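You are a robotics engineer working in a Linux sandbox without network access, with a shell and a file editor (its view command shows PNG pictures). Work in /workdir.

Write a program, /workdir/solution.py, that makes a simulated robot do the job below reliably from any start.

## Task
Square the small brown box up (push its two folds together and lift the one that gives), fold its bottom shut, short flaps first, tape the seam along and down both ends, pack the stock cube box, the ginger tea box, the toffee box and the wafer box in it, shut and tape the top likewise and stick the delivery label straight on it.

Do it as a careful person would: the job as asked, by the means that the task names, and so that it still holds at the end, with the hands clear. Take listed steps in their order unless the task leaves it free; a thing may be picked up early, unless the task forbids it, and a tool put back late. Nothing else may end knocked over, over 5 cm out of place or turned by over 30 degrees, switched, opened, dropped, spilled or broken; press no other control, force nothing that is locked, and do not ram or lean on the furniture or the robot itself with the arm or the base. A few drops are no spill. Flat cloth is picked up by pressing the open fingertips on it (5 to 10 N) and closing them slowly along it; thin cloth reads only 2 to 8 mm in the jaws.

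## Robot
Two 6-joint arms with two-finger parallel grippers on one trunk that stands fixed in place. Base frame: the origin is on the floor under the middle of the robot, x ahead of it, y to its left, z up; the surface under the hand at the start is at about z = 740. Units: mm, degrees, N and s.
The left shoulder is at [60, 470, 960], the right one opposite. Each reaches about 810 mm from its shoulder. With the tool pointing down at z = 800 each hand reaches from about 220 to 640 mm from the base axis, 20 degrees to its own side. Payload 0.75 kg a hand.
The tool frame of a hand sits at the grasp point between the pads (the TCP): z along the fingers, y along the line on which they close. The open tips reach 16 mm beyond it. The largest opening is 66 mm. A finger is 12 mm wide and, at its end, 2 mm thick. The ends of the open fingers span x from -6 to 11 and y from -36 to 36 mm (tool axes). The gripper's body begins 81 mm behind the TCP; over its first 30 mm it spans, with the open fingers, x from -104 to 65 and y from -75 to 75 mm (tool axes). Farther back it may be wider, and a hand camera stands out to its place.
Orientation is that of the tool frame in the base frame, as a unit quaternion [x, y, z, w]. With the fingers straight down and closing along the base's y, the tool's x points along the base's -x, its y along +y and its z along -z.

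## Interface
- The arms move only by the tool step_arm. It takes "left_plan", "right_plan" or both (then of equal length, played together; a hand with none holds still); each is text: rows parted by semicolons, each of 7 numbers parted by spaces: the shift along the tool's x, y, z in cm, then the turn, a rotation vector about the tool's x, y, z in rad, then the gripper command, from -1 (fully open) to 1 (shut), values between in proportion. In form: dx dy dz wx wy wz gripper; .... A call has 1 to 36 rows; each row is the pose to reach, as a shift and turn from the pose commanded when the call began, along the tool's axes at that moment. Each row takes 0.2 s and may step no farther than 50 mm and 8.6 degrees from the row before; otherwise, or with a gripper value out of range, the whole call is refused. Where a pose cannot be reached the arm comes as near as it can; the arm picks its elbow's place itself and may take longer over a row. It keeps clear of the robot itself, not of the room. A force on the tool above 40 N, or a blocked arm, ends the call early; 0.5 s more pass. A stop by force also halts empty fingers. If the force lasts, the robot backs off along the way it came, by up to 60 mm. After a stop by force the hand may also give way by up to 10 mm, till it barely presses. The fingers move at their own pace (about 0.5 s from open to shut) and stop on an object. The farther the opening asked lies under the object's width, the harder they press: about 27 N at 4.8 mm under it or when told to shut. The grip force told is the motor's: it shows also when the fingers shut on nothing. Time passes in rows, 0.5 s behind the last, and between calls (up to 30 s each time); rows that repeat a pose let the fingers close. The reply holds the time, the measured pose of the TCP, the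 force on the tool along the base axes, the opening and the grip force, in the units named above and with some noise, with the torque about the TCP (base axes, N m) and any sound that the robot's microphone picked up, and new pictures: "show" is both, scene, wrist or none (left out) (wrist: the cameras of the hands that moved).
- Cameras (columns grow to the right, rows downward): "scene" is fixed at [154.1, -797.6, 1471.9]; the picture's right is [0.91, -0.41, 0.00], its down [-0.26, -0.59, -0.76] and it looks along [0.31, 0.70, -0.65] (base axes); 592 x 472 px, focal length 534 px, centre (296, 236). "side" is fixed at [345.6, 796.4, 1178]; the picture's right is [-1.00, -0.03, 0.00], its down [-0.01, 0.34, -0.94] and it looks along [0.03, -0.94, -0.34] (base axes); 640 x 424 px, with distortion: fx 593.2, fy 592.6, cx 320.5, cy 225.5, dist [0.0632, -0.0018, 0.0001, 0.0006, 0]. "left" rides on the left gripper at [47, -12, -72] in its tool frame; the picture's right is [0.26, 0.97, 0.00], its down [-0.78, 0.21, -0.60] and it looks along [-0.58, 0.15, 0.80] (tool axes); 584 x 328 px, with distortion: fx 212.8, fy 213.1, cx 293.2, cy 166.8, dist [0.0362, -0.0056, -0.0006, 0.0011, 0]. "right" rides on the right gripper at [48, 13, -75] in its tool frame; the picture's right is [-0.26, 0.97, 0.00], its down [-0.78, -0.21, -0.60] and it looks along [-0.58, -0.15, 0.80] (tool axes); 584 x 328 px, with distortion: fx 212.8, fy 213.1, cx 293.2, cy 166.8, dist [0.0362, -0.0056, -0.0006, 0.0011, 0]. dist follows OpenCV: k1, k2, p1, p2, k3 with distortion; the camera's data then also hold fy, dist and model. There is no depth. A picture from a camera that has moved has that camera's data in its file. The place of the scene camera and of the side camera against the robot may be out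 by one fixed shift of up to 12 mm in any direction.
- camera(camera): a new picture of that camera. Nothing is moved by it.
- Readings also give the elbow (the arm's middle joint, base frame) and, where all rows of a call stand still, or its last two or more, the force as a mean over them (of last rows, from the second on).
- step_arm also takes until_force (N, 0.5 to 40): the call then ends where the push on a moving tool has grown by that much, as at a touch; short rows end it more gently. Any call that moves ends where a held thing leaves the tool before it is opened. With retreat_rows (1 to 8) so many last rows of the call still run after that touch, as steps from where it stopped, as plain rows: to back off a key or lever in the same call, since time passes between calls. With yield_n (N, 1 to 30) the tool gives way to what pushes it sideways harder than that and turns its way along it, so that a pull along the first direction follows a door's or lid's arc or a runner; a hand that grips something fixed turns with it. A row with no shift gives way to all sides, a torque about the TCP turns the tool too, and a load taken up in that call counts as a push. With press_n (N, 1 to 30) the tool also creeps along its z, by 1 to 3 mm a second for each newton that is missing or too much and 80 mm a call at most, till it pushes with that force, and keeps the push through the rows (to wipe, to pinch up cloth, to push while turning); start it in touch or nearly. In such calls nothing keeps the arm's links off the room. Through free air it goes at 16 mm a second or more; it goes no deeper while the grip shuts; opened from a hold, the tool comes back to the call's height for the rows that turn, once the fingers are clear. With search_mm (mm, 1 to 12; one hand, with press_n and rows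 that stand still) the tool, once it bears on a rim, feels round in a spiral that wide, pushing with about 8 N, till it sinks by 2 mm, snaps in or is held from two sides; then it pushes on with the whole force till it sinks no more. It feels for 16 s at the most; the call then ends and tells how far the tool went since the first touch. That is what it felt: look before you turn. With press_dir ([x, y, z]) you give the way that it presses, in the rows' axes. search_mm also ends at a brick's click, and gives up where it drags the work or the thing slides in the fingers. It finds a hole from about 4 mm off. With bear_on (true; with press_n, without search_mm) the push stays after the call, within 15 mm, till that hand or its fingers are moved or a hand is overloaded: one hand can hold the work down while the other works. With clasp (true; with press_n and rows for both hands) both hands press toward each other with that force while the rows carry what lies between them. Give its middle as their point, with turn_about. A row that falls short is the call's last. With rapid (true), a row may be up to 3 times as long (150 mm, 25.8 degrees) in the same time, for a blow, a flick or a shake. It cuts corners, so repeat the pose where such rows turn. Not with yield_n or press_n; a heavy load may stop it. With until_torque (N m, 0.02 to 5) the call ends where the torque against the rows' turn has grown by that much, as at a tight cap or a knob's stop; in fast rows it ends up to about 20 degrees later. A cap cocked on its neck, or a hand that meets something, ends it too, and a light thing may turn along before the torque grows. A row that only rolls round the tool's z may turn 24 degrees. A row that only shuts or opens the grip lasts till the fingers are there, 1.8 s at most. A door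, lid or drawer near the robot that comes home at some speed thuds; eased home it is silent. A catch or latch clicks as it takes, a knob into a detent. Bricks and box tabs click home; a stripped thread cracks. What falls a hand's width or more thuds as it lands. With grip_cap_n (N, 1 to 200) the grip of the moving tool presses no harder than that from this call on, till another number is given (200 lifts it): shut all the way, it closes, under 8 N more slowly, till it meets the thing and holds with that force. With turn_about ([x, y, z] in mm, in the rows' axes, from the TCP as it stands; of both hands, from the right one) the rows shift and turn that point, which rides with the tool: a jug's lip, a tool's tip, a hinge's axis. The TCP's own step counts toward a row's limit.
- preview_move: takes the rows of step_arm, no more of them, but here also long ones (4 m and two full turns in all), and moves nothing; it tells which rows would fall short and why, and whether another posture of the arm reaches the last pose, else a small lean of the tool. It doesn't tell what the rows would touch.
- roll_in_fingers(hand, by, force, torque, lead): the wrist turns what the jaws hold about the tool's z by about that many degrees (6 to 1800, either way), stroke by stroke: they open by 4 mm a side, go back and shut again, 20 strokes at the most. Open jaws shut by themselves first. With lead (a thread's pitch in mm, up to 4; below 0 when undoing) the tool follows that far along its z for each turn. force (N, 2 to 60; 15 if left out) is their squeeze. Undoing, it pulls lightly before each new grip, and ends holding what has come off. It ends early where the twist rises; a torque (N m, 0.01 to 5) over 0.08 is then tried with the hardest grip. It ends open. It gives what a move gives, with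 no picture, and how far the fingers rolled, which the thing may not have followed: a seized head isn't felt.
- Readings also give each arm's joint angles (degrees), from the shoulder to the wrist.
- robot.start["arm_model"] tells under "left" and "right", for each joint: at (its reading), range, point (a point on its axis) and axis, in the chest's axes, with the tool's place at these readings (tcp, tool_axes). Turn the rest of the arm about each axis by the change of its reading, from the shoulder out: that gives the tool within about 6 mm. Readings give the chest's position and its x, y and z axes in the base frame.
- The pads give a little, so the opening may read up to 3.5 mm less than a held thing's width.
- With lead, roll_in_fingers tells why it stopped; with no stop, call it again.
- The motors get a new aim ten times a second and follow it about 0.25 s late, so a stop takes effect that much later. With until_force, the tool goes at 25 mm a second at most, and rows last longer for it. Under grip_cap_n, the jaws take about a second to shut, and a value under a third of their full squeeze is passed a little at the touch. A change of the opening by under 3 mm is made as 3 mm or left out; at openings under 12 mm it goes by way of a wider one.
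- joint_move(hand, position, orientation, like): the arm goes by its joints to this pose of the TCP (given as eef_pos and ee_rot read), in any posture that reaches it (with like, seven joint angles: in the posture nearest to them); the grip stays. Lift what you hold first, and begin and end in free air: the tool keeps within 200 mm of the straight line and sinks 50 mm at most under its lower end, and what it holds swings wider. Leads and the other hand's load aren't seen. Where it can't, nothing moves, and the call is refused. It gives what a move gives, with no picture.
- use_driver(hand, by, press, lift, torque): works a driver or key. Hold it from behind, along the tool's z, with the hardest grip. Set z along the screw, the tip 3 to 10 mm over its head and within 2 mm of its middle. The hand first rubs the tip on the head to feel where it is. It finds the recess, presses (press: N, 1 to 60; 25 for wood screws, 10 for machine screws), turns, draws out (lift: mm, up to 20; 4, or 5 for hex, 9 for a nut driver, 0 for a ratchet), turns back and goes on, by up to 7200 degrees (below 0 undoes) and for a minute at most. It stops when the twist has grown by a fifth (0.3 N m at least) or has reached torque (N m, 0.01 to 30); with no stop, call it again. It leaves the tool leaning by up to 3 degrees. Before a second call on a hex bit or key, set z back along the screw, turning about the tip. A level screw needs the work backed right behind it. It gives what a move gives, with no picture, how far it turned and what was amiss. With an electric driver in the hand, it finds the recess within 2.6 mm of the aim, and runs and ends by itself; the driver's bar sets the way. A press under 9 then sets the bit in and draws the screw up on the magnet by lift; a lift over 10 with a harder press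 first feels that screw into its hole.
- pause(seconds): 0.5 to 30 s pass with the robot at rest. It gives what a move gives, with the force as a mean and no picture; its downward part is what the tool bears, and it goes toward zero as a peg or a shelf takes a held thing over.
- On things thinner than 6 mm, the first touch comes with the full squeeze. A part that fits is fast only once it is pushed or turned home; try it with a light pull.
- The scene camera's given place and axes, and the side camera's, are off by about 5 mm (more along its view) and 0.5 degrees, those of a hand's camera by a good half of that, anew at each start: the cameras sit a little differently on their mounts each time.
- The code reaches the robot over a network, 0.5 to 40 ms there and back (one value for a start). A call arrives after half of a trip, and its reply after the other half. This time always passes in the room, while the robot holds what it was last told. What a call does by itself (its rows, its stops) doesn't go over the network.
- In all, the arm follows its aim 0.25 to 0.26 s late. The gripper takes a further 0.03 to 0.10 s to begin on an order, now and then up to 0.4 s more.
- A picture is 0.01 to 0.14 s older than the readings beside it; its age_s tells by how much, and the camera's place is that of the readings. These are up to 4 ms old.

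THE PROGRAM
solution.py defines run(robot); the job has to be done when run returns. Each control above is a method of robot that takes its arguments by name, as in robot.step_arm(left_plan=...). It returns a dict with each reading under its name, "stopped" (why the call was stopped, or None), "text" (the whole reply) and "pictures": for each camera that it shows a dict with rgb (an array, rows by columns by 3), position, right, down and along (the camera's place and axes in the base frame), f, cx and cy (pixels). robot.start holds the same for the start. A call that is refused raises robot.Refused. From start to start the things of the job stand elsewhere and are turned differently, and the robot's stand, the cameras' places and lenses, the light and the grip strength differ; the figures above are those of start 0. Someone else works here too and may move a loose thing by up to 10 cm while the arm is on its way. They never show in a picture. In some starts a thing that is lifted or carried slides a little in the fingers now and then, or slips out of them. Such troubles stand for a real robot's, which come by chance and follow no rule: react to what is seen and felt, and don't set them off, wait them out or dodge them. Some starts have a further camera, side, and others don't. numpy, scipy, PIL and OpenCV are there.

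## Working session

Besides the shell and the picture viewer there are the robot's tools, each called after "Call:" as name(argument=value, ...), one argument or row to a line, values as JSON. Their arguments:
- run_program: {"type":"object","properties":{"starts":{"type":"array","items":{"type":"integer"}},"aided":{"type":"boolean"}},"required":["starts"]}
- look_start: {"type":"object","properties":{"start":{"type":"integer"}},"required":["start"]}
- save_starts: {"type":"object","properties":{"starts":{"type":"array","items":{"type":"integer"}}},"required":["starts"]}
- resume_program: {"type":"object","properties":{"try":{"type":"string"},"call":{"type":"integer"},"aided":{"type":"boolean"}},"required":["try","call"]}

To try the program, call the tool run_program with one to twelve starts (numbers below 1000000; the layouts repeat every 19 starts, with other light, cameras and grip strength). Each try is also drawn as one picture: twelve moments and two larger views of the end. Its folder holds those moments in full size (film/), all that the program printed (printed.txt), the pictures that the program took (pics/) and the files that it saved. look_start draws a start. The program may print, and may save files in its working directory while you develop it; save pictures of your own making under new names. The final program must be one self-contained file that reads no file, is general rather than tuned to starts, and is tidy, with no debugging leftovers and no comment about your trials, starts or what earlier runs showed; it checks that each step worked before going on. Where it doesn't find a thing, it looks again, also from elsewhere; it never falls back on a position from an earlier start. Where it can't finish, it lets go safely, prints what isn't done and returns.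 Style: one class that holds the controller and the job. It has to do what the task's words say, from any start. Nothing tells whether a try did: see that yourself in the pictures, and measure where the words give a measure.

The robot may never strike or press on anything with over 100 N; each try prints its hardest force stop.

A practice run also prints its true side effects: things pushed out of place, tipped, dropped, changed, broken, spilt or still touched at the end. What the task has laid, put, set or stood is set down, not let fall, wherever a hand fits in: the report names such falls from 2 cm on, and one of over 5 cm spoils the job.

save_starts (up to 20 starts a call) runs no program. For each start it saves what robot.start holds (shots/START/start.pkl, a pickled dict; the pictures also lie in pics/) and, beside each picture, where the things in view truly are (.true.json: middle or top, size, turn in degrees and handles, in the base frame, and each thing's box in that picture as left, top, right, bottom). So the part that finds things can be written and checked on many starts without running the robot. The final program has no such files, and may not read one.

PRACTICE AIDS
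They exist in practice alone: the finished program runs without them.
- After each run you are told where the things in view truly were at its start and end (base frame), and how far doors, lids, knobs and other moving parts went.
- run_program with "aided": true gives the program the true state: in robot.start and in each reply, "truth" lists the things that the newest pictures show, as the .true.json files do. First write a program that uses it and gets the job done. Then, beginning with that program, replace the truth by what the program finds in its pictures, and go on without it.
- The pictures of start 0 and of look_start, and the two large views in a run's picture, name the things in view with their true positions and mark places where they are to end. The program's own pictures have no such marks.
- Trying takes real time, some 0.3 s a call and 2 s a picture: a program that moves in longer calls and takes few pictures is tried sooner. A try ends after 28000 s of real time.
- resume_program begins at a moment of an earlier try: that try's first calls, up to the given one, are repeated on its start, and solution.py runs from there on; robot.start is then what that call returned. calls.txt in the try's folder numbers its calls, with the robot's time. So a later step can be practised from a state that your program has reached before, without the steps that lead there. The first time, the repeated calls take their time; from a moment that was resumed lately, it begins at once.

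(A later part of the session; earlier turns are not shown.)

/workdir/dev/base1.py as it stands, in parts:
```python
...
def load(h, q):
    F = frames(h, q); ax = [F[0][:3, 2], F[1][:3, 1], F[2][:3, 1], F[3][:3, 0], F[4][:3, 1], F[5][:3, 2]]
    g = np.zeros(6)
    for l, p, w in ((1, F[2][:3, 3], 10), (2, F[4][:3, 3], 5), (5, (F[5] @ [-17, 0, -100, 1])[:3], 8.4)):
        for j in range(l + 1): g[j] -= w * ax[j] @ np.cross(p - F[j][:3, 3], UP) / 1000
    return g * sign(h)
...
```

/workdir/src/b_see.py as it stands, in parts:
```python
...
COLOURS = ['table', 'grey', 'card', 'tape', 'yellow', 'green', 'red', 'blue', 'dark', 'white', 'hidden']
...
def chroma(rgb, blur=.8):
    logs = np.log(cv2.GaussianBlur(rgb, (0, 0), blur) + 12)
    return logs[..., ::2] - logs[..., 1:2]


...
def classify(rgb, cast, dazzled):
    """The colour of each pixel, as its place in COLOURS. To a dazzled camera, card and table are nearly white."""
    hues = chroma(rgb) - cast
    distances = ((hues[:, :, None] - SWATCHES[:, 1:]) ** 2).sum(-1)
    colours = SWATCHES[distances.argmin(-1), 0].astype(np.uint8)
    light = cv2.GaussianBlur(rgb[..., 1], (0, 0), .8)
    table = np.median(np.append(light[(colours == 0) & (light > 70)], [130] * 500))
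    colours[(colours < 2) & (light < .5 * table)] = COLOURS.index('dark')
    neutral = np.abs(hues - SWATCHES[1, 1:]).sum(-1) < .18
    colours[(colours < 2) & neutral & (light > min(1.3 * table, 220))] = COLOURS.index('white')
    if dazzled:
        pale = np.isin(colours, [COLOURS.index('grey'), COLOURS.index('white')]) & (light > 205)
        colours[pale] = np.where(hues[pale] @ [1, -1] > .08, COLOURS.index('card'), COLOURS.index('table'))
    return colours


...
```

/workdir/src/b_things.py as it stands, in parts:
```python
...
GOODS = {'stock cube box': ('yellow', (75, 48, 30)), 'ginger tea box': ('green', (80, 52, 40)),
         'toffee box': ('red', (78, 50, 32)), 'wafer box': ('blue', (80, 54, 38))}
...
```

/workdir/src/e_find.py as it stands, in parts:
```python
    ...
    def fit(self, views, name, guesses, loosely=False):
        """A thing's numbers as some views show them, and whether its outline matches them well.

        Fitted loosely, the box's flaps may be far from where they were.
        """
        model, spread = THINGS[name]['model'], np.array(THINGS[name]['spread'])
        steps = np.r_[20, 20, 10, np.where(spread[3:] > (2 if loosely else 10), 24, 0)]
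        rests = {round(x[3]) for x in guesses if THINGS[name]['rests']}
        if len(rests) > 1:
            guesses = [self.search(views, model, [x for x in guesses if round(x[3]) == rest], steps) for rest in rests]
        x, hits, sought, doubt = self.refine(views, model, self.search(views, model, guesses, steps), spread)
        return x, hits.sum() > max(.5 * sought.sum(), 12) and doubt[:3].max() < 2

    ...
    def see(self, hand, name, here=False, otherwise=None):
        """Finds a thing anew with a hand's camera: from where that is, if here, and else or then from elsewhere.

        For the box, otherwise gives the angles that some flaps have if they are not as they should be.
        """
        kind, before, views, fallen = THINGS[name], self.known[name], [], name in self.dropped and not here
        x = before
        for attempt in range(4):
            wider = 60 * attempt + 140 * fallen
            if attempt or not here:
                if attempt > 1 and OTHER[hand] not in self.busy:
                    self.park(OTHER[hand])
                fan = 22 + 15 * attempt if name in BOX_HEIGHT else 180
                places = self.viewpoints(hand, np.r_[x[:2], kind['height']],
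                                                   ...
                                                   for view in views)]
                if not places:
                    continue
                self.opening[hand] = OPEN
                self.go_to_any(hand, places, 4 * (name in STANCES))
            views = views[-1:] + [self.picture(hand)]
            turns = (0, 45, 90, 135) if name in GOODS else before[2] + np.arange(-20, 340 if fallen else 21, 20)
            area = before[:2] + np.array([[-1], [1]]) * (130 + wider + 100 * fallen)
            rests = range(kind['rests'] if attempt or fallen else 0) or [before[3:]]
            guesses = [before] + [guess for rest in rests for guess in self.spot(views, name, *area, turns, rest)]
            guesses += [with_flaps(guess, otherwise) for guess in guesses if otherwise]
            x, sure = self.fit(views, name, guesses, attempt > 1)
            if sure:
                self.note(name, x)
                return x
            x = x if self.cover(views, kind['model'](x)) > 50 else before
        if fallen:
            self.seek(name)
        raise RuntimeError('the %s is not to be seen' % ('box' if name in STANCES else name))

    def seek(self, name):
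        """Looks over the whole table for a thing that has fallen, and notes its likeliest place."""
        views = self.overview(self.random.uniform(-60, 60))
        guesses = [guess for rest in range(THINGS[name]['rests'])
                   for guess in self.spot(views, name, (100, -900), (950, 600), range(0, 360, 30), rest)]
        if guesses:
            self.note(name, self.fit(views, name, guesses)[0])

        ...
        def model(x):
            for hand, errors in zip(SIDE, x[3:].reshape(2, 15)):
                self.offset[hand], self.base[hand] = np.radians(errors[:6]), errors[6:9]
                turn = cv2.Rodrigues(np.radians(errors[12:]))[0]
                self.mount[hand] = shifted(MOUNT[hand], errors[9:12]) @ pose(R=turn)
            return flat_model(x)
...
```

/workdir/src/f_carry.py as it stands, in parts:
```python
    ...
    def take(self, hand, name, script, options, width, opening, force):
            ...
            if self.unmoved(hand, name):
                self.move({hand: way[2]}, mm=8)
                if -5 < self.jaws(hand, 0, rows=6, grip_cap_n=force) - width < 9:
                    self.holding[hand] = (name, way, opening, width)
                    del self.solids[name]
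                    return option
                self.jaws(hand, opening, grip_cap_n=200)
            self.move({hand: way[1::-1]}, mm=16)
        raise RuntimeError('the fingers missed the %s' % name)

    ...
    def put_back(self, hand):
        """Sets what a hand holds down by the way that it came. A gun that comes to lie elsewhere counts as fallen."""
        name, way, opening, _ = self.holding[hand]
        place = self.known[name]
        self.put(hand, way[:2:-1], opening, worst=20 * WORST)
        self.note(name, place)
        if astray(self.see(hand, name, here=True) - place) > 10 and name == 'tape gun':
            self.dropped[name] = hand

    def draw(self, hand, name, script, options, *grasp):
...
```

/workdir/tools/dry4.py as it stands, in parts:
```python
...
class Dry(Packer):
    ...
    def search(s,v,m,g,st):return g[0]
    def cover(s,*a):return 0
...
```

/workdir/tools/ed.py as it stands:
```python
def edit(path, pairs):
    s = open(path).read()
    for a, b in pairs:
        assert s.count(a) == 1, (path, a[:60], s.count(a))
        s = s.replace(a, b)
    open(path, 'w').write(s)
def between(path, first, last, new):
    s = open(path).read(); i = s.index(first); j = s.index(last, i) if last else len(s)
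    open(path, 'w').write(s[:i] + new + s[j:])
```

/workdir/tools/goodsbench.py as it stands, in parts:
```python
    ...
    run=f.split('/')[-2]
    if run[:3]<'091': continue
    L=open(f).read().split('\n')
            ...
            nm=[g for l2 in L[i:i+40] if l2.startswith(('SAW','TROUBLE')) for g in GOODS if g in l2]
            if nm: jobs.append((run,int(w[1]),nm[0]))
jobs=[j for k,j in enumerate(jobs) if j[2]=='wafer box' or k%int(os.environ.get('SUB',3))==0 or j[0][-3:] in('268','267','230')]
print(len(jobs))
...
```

View /workdir/view/a.png

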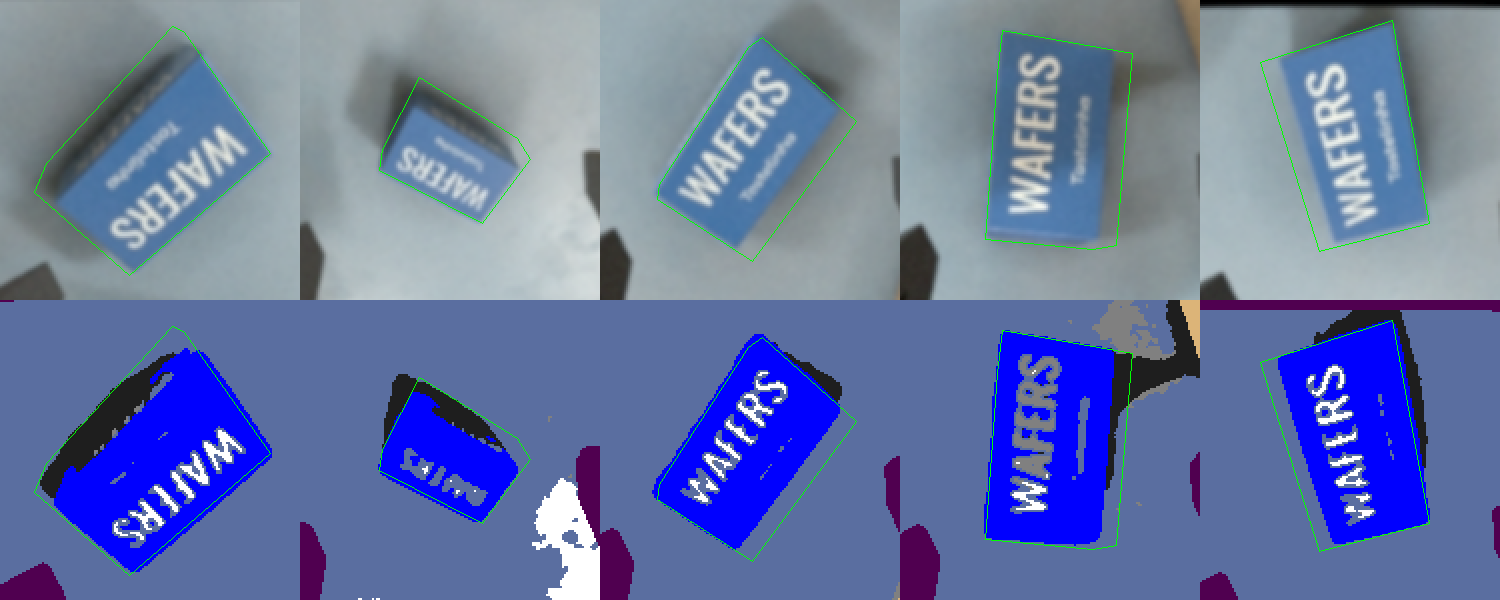

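```bash
cd /workdir && python3 - <<'EOF'
import json,glob,collections,pickle
S=collections.defaultdict(lambda: collections.defaultdict(set))
for f in glob.glob('shots/*/pics/*.true.json')+glob.glob('shots/*/*.true.json'):
    s=int(f.split('/')[1]); d=json.load(open(f)); d=d if isinstance(d,list) else d.get('things',d)
    for t in d:
        if t['name'].endswith(' box') and 'size' in t and not t['name'].startswith('small'): S[t['name']][tuple(t['size'])].add(s%19)
for n in S:
    for k,v in S[n].items(): print(n,k,sorted(v))
for r in ('112_start268/004','112_start268/082','112_start268/166','112_start268/629'):
    d=pickle.load(open('runs/%s.pk'%r,'rb')); print(r,[t for t in d['truth'] if t['name']=='wafer box'])
EOF
for f in runs/09[1-9]*/log.txt runs/1*/log.txt; do awk -v f=$f '/^SAW (wafer|stock|ginger|toffee)/{n=$2} /goods.*take\/jaws.* g[1-9]/{match($0,/ w[0-9.]+ g/); s=s" "substr(n,1,1) substr($0,RSTART+2,RLENGTH-4)} END{split(f,a,"start"); if(s) print (a[2]+0)%19, substr(f,6,12), s}' $f; done | sort -n | cut -c1-150 | awk '!(c[$1]++>1) || $1==2'
```

```text
stock cube box (75.0, 48.0, 30.0) [0, 1, 2, 3, 4, 5, 6, 7, 8, 9, 10, 11, 12, 13, 14, 15, 16, 17, 18]
ginger tea box (80.0, 52.0, 40.0) [0, 1, 2, 3, 4, 5, 6, 7, 8, 9, 10, 11, 12, 13, 14, 15, 16, 17, 18]
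toffee box (78.0, 50.0, 32.0) [0, 1, 2, 3, 4, 5, 6, 7, 8, 9, 10, 11, 12, 13, 14, 15, 16, 17, 18]
wafer box (80.0, 54.0, 38.0) [0, 1, 2, 3, 4, 5, 6, 7, 8, 9, 10, 11, 12, 13, 14, 15, 16, 17, 18]
112_start268/004 [{'name': 'wafer box', 'centre': [610.0, -57.0, 759.0], 'size': [80.0, 54.0, 38.0], 'yaw': -71.0, 'tilt': 0, 'foot_top_z': [740.0, 778.0]}]
112_start268/082 [{'name': 'wafer box', 'centre': [610.0, -57.0, 759.0], 'size': [80.0, 54.0, 38.0], 'yaw': -71.0, 'tilt': 0, 'foot_top_z': [740.0, 778.0]}]
112_start268/166 [{'name': 'wafer box', 'centre': [632.0, -47.0, 759.0], 'size': [80.0, 54.0, 38.0], 'yaw': -61.0, 'tilt': 0, 'foot_top_z': [740.0, 778.0]}]
112_start268/629 [{'name': 'wafer box', 'centre': [420.0, -43.0, 759.0], 'size': [80.0, 54.0, 38.0], 'yaw': -28.0, 'tilt': 0, 'foot_top_z': [740.0, 778.0]}]
0 091_start114  t48.6 s46.7 s46.4 g51.3 g51.3 t48.6 t48.3 w52.9 w52.9
0 097_start228  t48.1 s46.2 s46.2 g51.1 g51.1 t48.1 t48.1 w52.9 w52.9
1 091_start96/  s46.2 g51.1 g51.1 t48.1 t48.1 w52.9 w52.5
1 095_start210  s46.4 s46.0 g50.9 g51.3 t47.9 t47.9 w52.4 w52.4
2 097_start230  g51.1 s48.1 w59.8 s45.8 s46.4 g51.0 t48.4 t48.2 w52.9 w52.6
2 102_start249  g51.4 s48.6 w61.1 w57.9 s46.4 s46.6 g51.4 t48.5 t48.5 w53.0 w53.0
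2 111_start268  g51.2 s48.7 w60.5 s46.6 s46.2 g51.2 t48.3 t48.5 w46.0 w59.6 w52.7 w52.7
2 112_start268  g51.2 s48.5 w0.0 s46.2 s46.2 g51.2 t48.5 t48.3 w46.2 w46.4 w46.2 w46.2 w46.6 w46.4 w46.4 w46.2 w46.6 w46.6 w46.4
3 091_start117  s48.3 s45.9 g51.3 g51.3 t48.3 t48.3 w52.8 w52.8
3 097_start231  s48.2 s46.2 g51.3 g51.0 t48.0 t48.2 w52.8 w53.0
4 091_start118  s45.6 s46.0 g51.1 g51.1 t48.0 t48.4 w52.6 w52.6 w53.0
4 097_start232  s46.0 s46.0 g51.1 g51.1 t48.0 t48.0 w52.6 w52.6
5 097_start233  s45.9 s45.9 s46.2 g51.3 g51.3 t48.3 t47.8 w52.9 w52.9
5 102_start252  s46.0 s46.0 s33.4 s53.1 s46.0 s46.0 g51.1 g51.1 t48.3 t48.1 w52.8 w52.6
6 091_start120  s46.4 t48.2 t48.2 s46.4 s46.6 g51.5 g51.1 t48.2 t48.2 w52.9 w52.9
6 097_start234  s45.8 t47.8
7 091_start102  s46.3 g51.1 g51.1 t48.0 t48.3 w52.8 w52.8
7 111_start273  s46.4 g51.1 g51.1 t48.4 t48.0 w52.6 w53.0
8 091_start122  t50.4 s46.5 s46.5 s46.5 g51.2 g51.0 t48.2 t48.2 w52.6 w52.9
8 097_start46/  t50.2 s46.2 s46.4 s46.2 g51.0 g51.0 t48.1 t48.1 w52.7 w52.9
9 091_start123  s46.4 s46.1 g51.1 g51.1 t48.2 t48.2 w52.9 w52.9
9 107_start256  s46.4 s46.4 g51.3 g51.3 t48.6 t48.3 w52.8 w52.8 w52.8 w53.2
10 107_start257  s45.6 g51.2 g51.2 t48.4 t48.0 w52.8 w52.8
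11 091_start125  g51.0 s46.2 g51.0 g51.0 t47.9 t47.9 w52.1 w52.3
11 107_start258  g51.1 s46.4 g51.1 g51.1 t48.1 t48.3 w52.8 w52.8
12 095_start221  s46.9 s46.9 g51.5 g51.5 t48.5 w53.1 w52.8
12 107_start259  s46.6 s46.3 g51.4 g51.4 t48.7 w53.0 w53.0
13 095_start222  t48.5 s45.9
13 097_start222  t48.5 s45.9 s46.2 s46.2 g51.2 t47.9 t47.9 w52.9 w52.5
14 095_start223  s46.2 g51.1 g51.1 t51.1 t48.3 w52.8 w52.8
14 107_start261  s46.4 g51.0 g51.0 t50.7 t48.3 w52.6 w52.8
15 095_start224  s46.0 t48.5 s46.0 g51.2 g51.2 t48.2 t48.5 w53.0 w53.0
15 101_start243  s46.4 t48.1 s46.4 g51.3 g51.0 g51.0 t48.1 t48.1 w52.8 w52.8
16 091_start111  w52.8 s52.8 s45.8 s46.2 g51.1 g51.1 t47.9 t47.9 w52.5 w52.5
16 095_start225  w52.6 s53.3 s46.1 s46.1 g51.1 g51.1 t47.5 t48.2 w52.6 w52.9
17 091_start131  t48.1 s46.4 w52.5 s46.4 s46.4 g51.0 t48.1 t48.1 w52.5 w52.1
17 095_start226  t48.4 s46.4 s46.4 s46.4 g51.2 t48.0 t48.0 t48.4 w52.8 w52.8
18 091_start132  s46.0 s46.0 g51.3 g51.3 g51.3 t48.3 w52.4 w52.9
18 095_start227  s46.1 s46.4 g51.1 g51.1 t54.7 t47.9 t47.9 w52.6 w52.6
```

```bash
cd /workdir && ./lg 112_start268 152 162 | cut -c1-200; echo; ./lg 111_start268 112 126 | cut -c1-200; echo; grep -n "w59.8 g\|w61.1 g\|w57.9 g" -B3 -A4 runs/097_start230/log.txt runs/102_start249/log.txt | sed -E 's/ t=[0-9]+//; s/^[^ ]*txt.[0-9]+.//; s/([a-z_<>]+\/)+([a-z_]+\/[a-z_]+\/[a-z_]+:)/\2/' | cut -c1-170
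```

```text
153 draw/take:1465 R [589 -82 825] e[-1 -1 -2] F[-7 -4 0]
154 take/settle:1466 R [592 -80 827] e[2 1 1] F[-6 -4 1]
fit 155 take/unmoved:1467 [600.6 -56.1 109.7 1. ] hits [27] of [82] doubt 0.7
156 draw/take:1468 R [606 -67 790] e[1 -1 0] F[-7 -5 0]
157 take/jaws:1469 R [607 -64 791] e[2 2 1] F[1 1 1] g18 wafer [632 -47 759] y-61 t0
158 take/jaws:1473 R [607 -64 791] e[2 2 1] F[1 1 0] g0
159 draw/take:1474 R [575 -96 884] e[-1 -2 -6] F[4 3 -2]
fit 161 see/fit:1334 [624.8 -48.9 117.7 1. ] hits [31] of [62] doubt 0.7

fit 112 see/fit:1326 [611.6 -56.2 110.1 0. ] hits [25 36] of [42 68] doubt 0.5
SAW wafer box [612 -56 110 0] error [2 1 1]
114 draw/take:1457 R [594 -81 809] e[-2 1 -2] F[-7 -4 2]
115 take/settle:1458 R [597 -79 812] e[0 2 1] F[-4 -4 1]
fit 116 take/unmoved:1459 [608.6 -57.1 108.7 0. ] hits [43] of [92] doubt 0.4
117 draw/take:1460 R [612 -69 774] e[1 -2 -1] F[-8 -6 1]
118 take/jaws:1461 R [612 -67 775] e[1 0 0] F[-7 -6 1] w60.5 g3
119 draw_goods/draw:1498 R [495 -30 775] e[3 -3 0] F[6 5 1] w60.7 wafer [494 -18 759] y-70 t0
121 put/settle:1475 R [493 -29 775] e[0 -2 0] F[5 4 -1] w60.5 wafer [492 -18 759] y-70 t0
122 put_back/put:1476 R [493 -29 775] e[0 -2 0] F[5 3 -1] w60.5
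123 put/jaws:1478 R [490 -29 772] e[-2 -2 -2] F[3 2 -3] w65.5 g0 wafer [490 -18 759] y-71 t0
124 put_back/put:1479 R [490 -26 877] e[-3 1 -7] F[-1 1 -3] w65.5
fit 125 see/fit:1326 [497.6 -25.1 102.1 0. ] hits [11] of [43] doubt 0.9

105 draw/take/settle:1422 | R [592 -80 810] e[1 1 -1] F[-6 -4 1] w66.0 |
fit 106 draw/take/unmoved:1423 [605.2 -57.9 108.7 0. ] hits [44] of [90] doubt 0.4
107 draw/take/move:1424 | R [607 -67 773] e[0 -1 -2] F[-8 -6 2] w66.0 |
108 draw/take/jaws:1425 | R [607 -66 774] e[1 1 -1] F[-6 -4 2] w59.8 g5 |
109 draw_goods/draw/move:1462 | R [600 -102 774] e[1 0 -0] F[-6 -5 1] w59.7 | | wafer [610 -101 759] y-122 t1
110 put/reach/travel:1097 | R [600 -102 774] e[1 -0 -0] F[-3 -3 1] w59.8 |
111 put_back/put/settle:1439 | R [599 -103 774] e[-1 -1 -0] F[-4 -5 1] w59.8 |
112 put_back/put/move:1440 | R [599 -103 774] e[-1 -1 -0] F[-4 -5 1] w59.8 | | wafer [608 -102 759] y-122 t1
--
84 draw/take/settle:1423 | R [595 -77 811] e[2 3 1] F[-7 -4 2] w65.9 |
fit 85 draw/take/unmoved:1424 [610.9 -54. 110. 0. ] hits [62] of [92] doubt 0.3
86 draw/take/move:1425 | R [611 -64 775] e[2 2 1] F[-7 -6 2] w65.9 | | wafer [612 -56 759] y-70 t0
87 draw/take/jaws:1426 | R [611 -63 775] e[3 2 1] F[-5 -3 2] w61.1 g5 |
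88 draw_goods/draw/move:1463 | R [488 -22 776] e[3 -1 2] F[6 4 -0] w61.0 | | wafer [494 -15 759] y-95 t0
89 put/reach/travel:1098 | R [487 -21 776] e[2 -0 2] F[5 5 0] w61.0 |
90 put_back/put/settle:1440 | R [486 -21 776] e[1 -0 2] F[6 5 1] w61.0 | | wafer [492 -14 759] y-95 t1
91 put_back/put/move:1441 | R [486 -21 776] e[1 -0 2] F[5 4 -0] w61.0 |
--
100 lift_goods/take/settle:1423 | L [479 11 813] e[1 1 -2] F[-5 5 1] w65.9 |
fit 101 lift_goods/take/unmoved:1424 [490.4 -10.2 84.5 0. ] hits [64] of [87] doubt 0.3
102 lift_goods/take/move:1425 | L [490 0 775] e[1 0 -1] F[-6 6 1] w65.9 |
103 lift_goods/take/jaws:1426 | L [490 0 774] e[1 0 -1] F[-5 5 1] w57.9 g6 | | wafer [493 -15 759] y-97 t0
104 shift_goods/lift_goods/move:1489 | L [467 19 875] e[-1 0 -5] F[6 -5 -1] w57.8 | | wafer [469 4 858] y-95 t3
105 put/reach/travel:1098 | L [497 210 881] e[-1 2 -4] F[5 -3 -2] w57.8 | | wafer [491 197 865] y-120 t18
106 shift_goods/put/move:1439 | L [498 210 815] e[0 1 -2] F[2 -1 2] w57.8 | | wafer [492 197 799] y-120 t17
107 shift_goods/put/settle:1440 | L [498 209 815] e[0 1 -2] F[2 -1 1] w57.8 |
```

```bash
cd /workdir && python3 - <<'EOF'
exec(open('tools/ed.py').read())
edit('src/b_see.py',[('''    """The colour of each pixel, as its place in COLOURS. To a dazzled camera, card and table are nearly white."""
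''','''    """The colour of each pixel, as its place in COLOURS.

    In glare or shade, blue is only a little bluer than the table. To a dazzled camera, card and table are nearly white.
    """
'''),('''    colours[(colours < 2) & (light < .5 * table)]''','''    blue = (chroma(rgb, 1.2) - cast) @ [-1, 1]
    bluer = blue - np.median(np.append(blue[colours == 0], [.21] * 500))
    colours[(colours == 0) & (bluer > np.clip(.28 * light / table, .09, .17))] = COLOURS.index('blue')
    colours[(colours < 2) & (light < .5 * table)]''')])
EOF
sed -i "s/if run\[:3\]<'091'/if run[:3]<'078'/; s/or j\[0\]\[-3:\] in('268','267','230')/or j[:2] in FALLEN/; s/^jobs=\[\]/jobs=[]; FALLEN=set()/; s/^            if nm: jobs.append((run,int(w\[1\]),nm\[0\]))/&\n            if nm and any('find_fallen' in l3 for l3 in L[max(0,i-12):i+1]): FALLEN.add((run,int(w[1])))/" tools/goodsbench.py; time SUB=2 OMP_NUM_THREADS=1 OPENBLAS_NUM_THREADS=1 timeout 570 python3 tools/goodsbench.py now;  python3 - <<'EOF'
import pickle,numpy as np
VARS,R=pickle.load(open('/workdir/tools/goodsbench.pkl','rb'))
for r in R:
    o=r[4][0]
    if r[0]=='112_start268' and r[1]>157: continue
    if r[3] or np.argmax(o[:,0])!=r[3]: print(r[0],r[1],r[2][:5],'true',r[3],'pick',np.argmax(o[:,0]),o[:,0].round(),o[:,1],o[:,2])
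EOF
```

```text
829
ginger tea box  other  now      n 119  true rest: sure 119 share 0.96 err 5.0 bad(>9,sure)  8 | cover picks wrong   1 (sure  1) | hits pick wrong   4 (sure  4) | a wrong rest sure 118
ginger tea box  268    now      n   1  true rest: sure   1 share 0.97 err 2.8 bad(>9,sure)  0 | cover picks wrong   0 (sure  0) | hits pick wrong   0 (sure  0) | a wrong rest sure   1
stock cube box  other  now      n 165  true rest: sure 164 share 0.92 err 4.5 bad(>9,sure)  7 | cover picks wrong  13 (sure 11) | hits pick wrong   5 (sure  4) | a wrong rest sure  86
stock cube box  268    now      n   4  true rest: sure   4 share 0.98 err 2.7 bad(>9,sure)  0 | cover picks wrong   0 (sure  0) | hits pick wrong   0 (sure  0) | a wrong rest sure   1
toffee box      other  now      n 146  true rest: sure 146 share 0.96 err 4.8 bad(>9,sure) 12 | cover picks wrong   0 (sure  0) | hits pick wrong   0 (sure  0) | a wrong rest sure  73
toffee box      268    now      n   2  true rest: sure   2 share 0.98 err 2.2 bad(>9,sure)  0 | cover picks wrong   0 (sure  0) | hits pick wrong   0 (sure  0) | a wrong rest sure   1
wafer box       other  now      n 281  true rest: sure 279 share 0.89 err 4.7 bad(>9,sure) 26 | cover picks wrong   4 (sure  3) | hits pick wrong  15 (sure 14) | a wrong rest sure 159
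wafer box       268    now      n  86  true rest: sure  73 share 0.66 err 4.0 bad(>9,sure)  0 | cover picks wrong  16 (sure 15) | hits pick wrong  38 (sure 37) | a wrong rest sure  76
079_start25 390 ginge true 0 pick 2 [4491. 3782. 4532.] [41. 14. 45.] [54. 52. 50.]
081_start59 100 wafer true 0 pick 1 [5344. 5441. 5099.] [29. 35. 29.] [46. 44. 46.]
081_start75 55 stock true 0 pick 1 [2888. 3012. 2668.] [24. 29. 23.] [32. 30. 33.]
084_start78 74 stock true 0 pick 1 [5233. 5340. 3915.] [43. 39. 27.] [63. 61. 61.]
084_start78 90 stock true 0 pick 1 [1185. 1250.  868.] [26. 16. 12.] [26. 27. 24.]
084_start78 94 stock true 0 pick 1 [4157. 4301. 3178.] [41. 41. 22.] [58. 54. 51.]
084_start90 257 stock true 0 pick 1 [1344. 1473. 1007.] [19. 20. 13.] [30. 29. 27.]
085_start103 419 wafer true 1 pick 1 [4500. 5998. 4669.] [ 9. 35. 11.] [56. 55. 64.]
085_start103 421 wafer true 1 pick 1 [4490. 5301. 3883.] [21. 53. 15.] [58. 57. 57.]
085_start103 432 wafer true 1 pick 1 [3808. 5568. 3982.] [29. 37. 25.] [66. 59. 55.]
085_start103 442 wafer true 1 pick 1 [3796. 5542. 3981.] [12. 37. 11.] [67. 58. 60.]
085_start103 452 wafer true 1 pick 1 [3621. 5405. 3801.] [12. 36. 22.] [65. 57. 52.]
085_start103 472 wafer true 1 pick 1 [3576. 4938. 3747.] [ 9. 32. 19.] [66. 53. 49.]
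085_start103 492 wafer true 1 pick 1 [3648. 4933. 3864.] [11. 34. 11.] [53. 50. 56.]
085_start103 512 wafer true 1 pick 1 [3551. 4720. 3817.] [13. 36. 10.] [66. 59. 56.]
085_start103 532 wafer true 1 pick 1 [3734. 5256. 3959.] [ 9. 34.  9.] [61. 52. 42.]
085_start111 65 stock true 0 pick 1 [4646. 4853. 3475.] [40. 35. 25.] [60. 58. 57.]
091_start102 306 wafer true 0 pick 2 [4631. 4063. 4653.] [45. 25. 25.] [45. 35. 53.]
091_start102 308 wafer true 0 pick 1 [1590. 1666. 1374.] [21. 19. 14.] [22. 23. 20.]
091_start111 64 stock true 0 pick 1 [4809. 5019. 3556.] [43. 38. 25.] [61. 59. 58.]
091_start120 59 stock true 0 pick 2 [5281. 4669. 5356.] [30.  8. 36.] [43. 41. 43.]
095_start210 222 stock true 0 pick 1 [1283. 1321. 1191.] [20. 15. 12.] [29. 28. 28.]
101_start241 294 stock true 0 pick 1 [3642. 4010. 3379.] [ 9. 16. 15.] [36. 35. 37.]
102_start251 317 wafer true 0 pick 2 [2234. 1875. 2241.] [25. 21. 28.] [29. 27. 29.]
107_start263 95 stock true 0 pick 1 [4313. 4321. 3628.] [39. 42. 19.] [56. 55. 54.]
107_start264 73 stock true 0 pick 2 [4655. 3979. 4827.] [40. 29. 38.] [61. 56. 55.]
112_start264 295 stock true 0 pick 2 [925. 857. 984.] [26. 10. 15.] [26. 23. 21.]
112_start268 133 wafer true 0 pick 1 [1790. 1803. 1490.] [27. 19. 14.] [35. 30. 31.]
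real	1m35.506s
user	3m6.373s
sys	0m0.764s
```

```bash
cd /workdir && python3 - <<'EOF'
exec(open('tools/ed.py').read())
edit('src/e_find.py',[('''        Fitted loosely, the box's flaps may be far from where they were.
''','''        Fitted loosely, the box's flaps may be far from where they were. In doubt, goods lie flat.
'''),('''            guesses = [self.search(views, model, [x for x in guesses if round(x[3]) == rest], steps) for rest in rests]
''','''            fits = [self.search(views, model, [x for x in guesses if round(x[3]) == rest], steps) for rest in rests]
            guesses = [max(fits, key=lambda x: self.cover(views, model(x)) * (9 + (name in GOODS and x[3] < .5)))]
'''),('''            rests = range(kind['rests'] if attempt or fallen else 0) or [before[3:]]''',
'''            rests = range(kind['rests']) if fallen or attempt and name in self.dropped else [before[3:]]'''),
('''        if fallen:
            self.seek(name)
''','''        if fallen:
            self.seek(name)
        elif kind['rests']:
            self.dropped[name] = hand
'''),('''        For the box, otherwise gives the angles that some flaps have if they are not as they should be.
''','''        For the box, otherwise gives the angles that some flaps have if they are not as they should be.
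        Only what has fallen is sought on its other sides; a loose thing that is not found counts as fallen.
''')])
edit('src/f_carry.py',[('''        raise RuntimeError('the fingers missed the %s' % name)''','''        self.dropped[name] = hand
        raise RuntimeError('the fingers missed the %s' % name)''')])
EOF
grep -n "TROUBLE\|stopped in" runs/112_start273/log.txt runs/112_start256/log.txt runs/112_start275/log.txt runs/112_start222/log.txt | sed 's#runs/112_start##; s#/log.txt:[0-9]*##' | cut -c1-260; python3 tools/rolly.py 112
```

```text
273:> 60 stopped in row 7 (left hand): the force on the tool passed its limit at 46 N (the readings are from after the stop); the commanded pose is now the measured one
273:> 77 stopped in row 10 (right hand): the force on the tool passed its limit at 40 N (the readings are from after the stop); the commanded pose is now the measured one
273:TROUBLE 195 shut and tape its bottom RuntimeError('the tape has gaps') ['seal:2261']
273:> 302 stopped in row 5 (left hand): the held thing left the tool; the commanded pose is now the measured one
273:TROUBLE 304 pack 3 of the goods RuntimeError('a move was stopped in row 5 (left hand): the held thing left the tool; the commanded pose is now the measured one') ['pack:1935', 'next_goods:1918', 'shift_goods:1597', 'lift_goods:1535', 'move:1076', 'play:102
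256:TROUBLE 186 shut and tape its bottom RuntimeError('the tape was not cut') ['seal:2259', 'tape:2221']
256:> 264 stopped in row 5 (left hand): the held thing left the tool; the commanded pose is now the measured one
256:TROUBLE 266 pack 2 of the goods RuntimeError('a move was stopped in row 5 (left hand): the held thing left the tool; the commanded pose is now the measured one') ['pack:1935', 'next_goods:1918', 'shift_goods:1597', 'lift_goods:1535', 'move:1076', 'play:102
256:TROUBLE 481 shut and tape the top RuntimeError('an arm could not follow') ['seal:2259', 'tape:2214', 'roll_on:2174', 'roll:2157', 'move:1077']
275:> 283 stopped in row 8 (left hand): the held thing left the tool; the commanded pose is now the measured one
275:TROUBLE 285 pack 3 of the goods RuntimeError('a move was stopped in row 8 (left hand): the held thing left the tool; the commanded pose is now the measured one') ['pack:1935', 'next_goods:1918', 'shift_goods:1597', 'lift_goods:1535', 'move:1076', 'play:102
275:TROUBLE 461 shut and tape the top RuntimeError('an arm could not follow') ['seal:2259', 'tape:2214', 'roll_on:2174', 'roll:2157', 'move:1077']
275:> 538 stopped in row 36 (right hand): the held thing left the tool; the commanded pose is now the measured one
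275:TROUBLE 540 shut and tape the top RuntimeError('a move was stopped in row 36 (right hand): the held thing left the tool; the commanded pose is now the measured one') ['seal:2259', 'tape:2219', 'put_back:1500', 'put:1479', 'reach:1118', 'travel:1095', 'play
222:TROUBLE 304 pack 3 of the goods RuntimeError('the right hand cannot get at its work') ['pack:1936', 'lift_goods:1531', 'take:1457', 'plan:1453', 'reach:1115']
222:> 354 stopped in row 6 (left hand): the held thing left the tool; the commanded pose is now the measured one
222:TROUBLE 356 pack 4 of the goods RuntimeError('a move was stopped in row 6 (left hand): the held thing left the tool; the commanded pose is now the measured one') ['pack:1935', 'next_goods:1918', 'shift_goods:1597', 'lift_goods:1535', 'move:1076', 'play:102
112_start222 176  true y   -4   -5   -6   -1   -4   -8  fk y    4    8   10    8    7    6  box [-4.  6. -0.] [ 7.  4. -0.] n 1 1 1 t  90  89  89  90  90  90
112_start222 481  true y   -3   -4   -4   -3   -5   -3  fk y    6    9    8    6    6    6  box [-0. -1. -0.] [ 9. -2. -0.] n 1 1 1 t  91  90  90  78  76  91
112_start247 159  true y    2   10   10    5    6    1  fk y    6    9    9    7    7    3  box [7. 5. 0.] [3. 5. 0.] n 1 1 1 t  90  90  90  89  89  90
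112_start247 446  true y    7   10   12    6    5    7  fk y    6    9   10    7    6    6  box [ 4.  3. -0.] [ 1.  3. -0.] n 1 1 1 t  90  90  90  78  76  91
112_start248 139  true y    4    9   -2    5    7    0  fk y    3   10    9    8    8    3  box [ 2.  8. -0.] [ 1.  8. -0.] n 1 1 2 t  90  91  90  91  92  92
112_start248 448  true y    6    9    8    6    1   -4  fk y    5    9   11    7   15    9  box [ 1.  3. -0.] [ 0.  3. -0.] n 1 2 1 t  90  90  97  80  80  94
112_start256 153  true y   -8   -5   -5  -38  -98  -92  fk y    4    6   -5    4    6    3  box [ -4. -11.  -0.] [ -2. -12.  -0.] n 1 4 2 t  90  90  92  93  95  72
112_start259 151  true y   -9    3   -2    5    3   -4  fk y    3    6    7    8    9    5  box [ 5. -7. -0.] [ 2. -8. -0.] n 1 2 2 t  90  92  91  93  93  93
112_start259 410  true y  -10   -2  -11   -5   -2   -5  fk y    5   10    8    5    9    6  box [ 3. -8. -0.] [ 2. -8. -0.] n 1 1 1 t  90  90  90  79  77  93
112_start264 194  true y    9   11    3    5    5    1  fk y    5    8    8    6    7    3  box [-4.  1. -0.] [ 2.  1. -0.] n 1 1 1 t  90  90  90  90  90  91
112_start264 489  true y    9   12    9    3    7    7  fk y    5   10   11    6    8    5  box [-4. -0. -0.] [-3. -1. -0.] n 1 1 1 t  90  91  90  78  77  92
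112_start267 137  true y    3    7    2    1    2   -2  fk y    3    7    8    8    8    3  box [-1.  4.  0.] [1. 2. 0.] n 1 1 2 t  90  90  91  90  91  91
112_start267 432  true y    6    8    6    2    4    5  fk y    5    7    8    6    7    4  box [-2.  3. -0.] [-1.  3. -0.] n 1 1 1 t  90  90  93  78  76  93
112_start268 323  true y   -4   -3  -11  -13  -13  -30  fk y    5    9    8    9    9    4  box [-2. -7. -0.] [ 4. -8. -0.] n 1 1 2 t  90  90  90  92  92  88
112_start273 161  true y   -9  -11  -11   -9   -6  -13  fk y    5    7   10    7    8    6  box [  2. -13.  -0.] [ 11. -14.  -0.] n 1 1 2 t  91  90  90  91  91  90
112_start273 465  true y  -11  -10  -26   -4   -4   -3  fk y    6   10   11    8    7    8  box [  2. -10.  -0.] [  1. -10.  -0.] n 1 1 1 t  91  90  91  81  78  95
112_start275 153  true y   -9   -6   -8   -4   -5  -10  fk y    4    7    5    9    7    6  box [ -3. -11.  -0.] [ -5. -11.  -0.] n 1 1 1 t  91  90  90  92  91  92
112_start275 522  true y   -8   -8   -6   -9   -8  -10  fk y    6    9   11    6    9    8  box [ -5. -12.  -0.] [ -6. -12.  -0.] n 1 1 1 t  91  90  90  80  78  92
18
[-1.6  1.4 -2.3 -2.7 -5.8 -9.1  4.8  8.3  8.2  6.9  7.9  5.2]
[ 7.1  7.9  9.3 10.3 23.  21.8  1.   1.3  3.6  1.3  2.   1.8]
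```

```bash
cd /workdir && ls && ls bak | tail -20 && cmp solution.py bak/final110.py && echo same && wc -l src/*.py solution.py
```

```text
bak
dev
exp
lg
lt
mk.sh
mk2.sh
pics
runs
shots
solution.py
sq
src
src_old
start0
tools
trs
view
final092.py
final100.py
final110.py
src085
src091
src092
src100
src102
src107
src107b
src110
src111b
same
   212 src/a_geom.py
    43 src/b_box.py
   115 src/b_see.py
   138 src/b_things.py
   243 src/b_ways.py
   395 src/c_ctrl.py
   123 src/d_look.py
   183 src/e_find.py
   180 src/f_carry.py
   795 src/g_job.py
     4 src/z_run.py
  2402 solution.py
  4833 total
```

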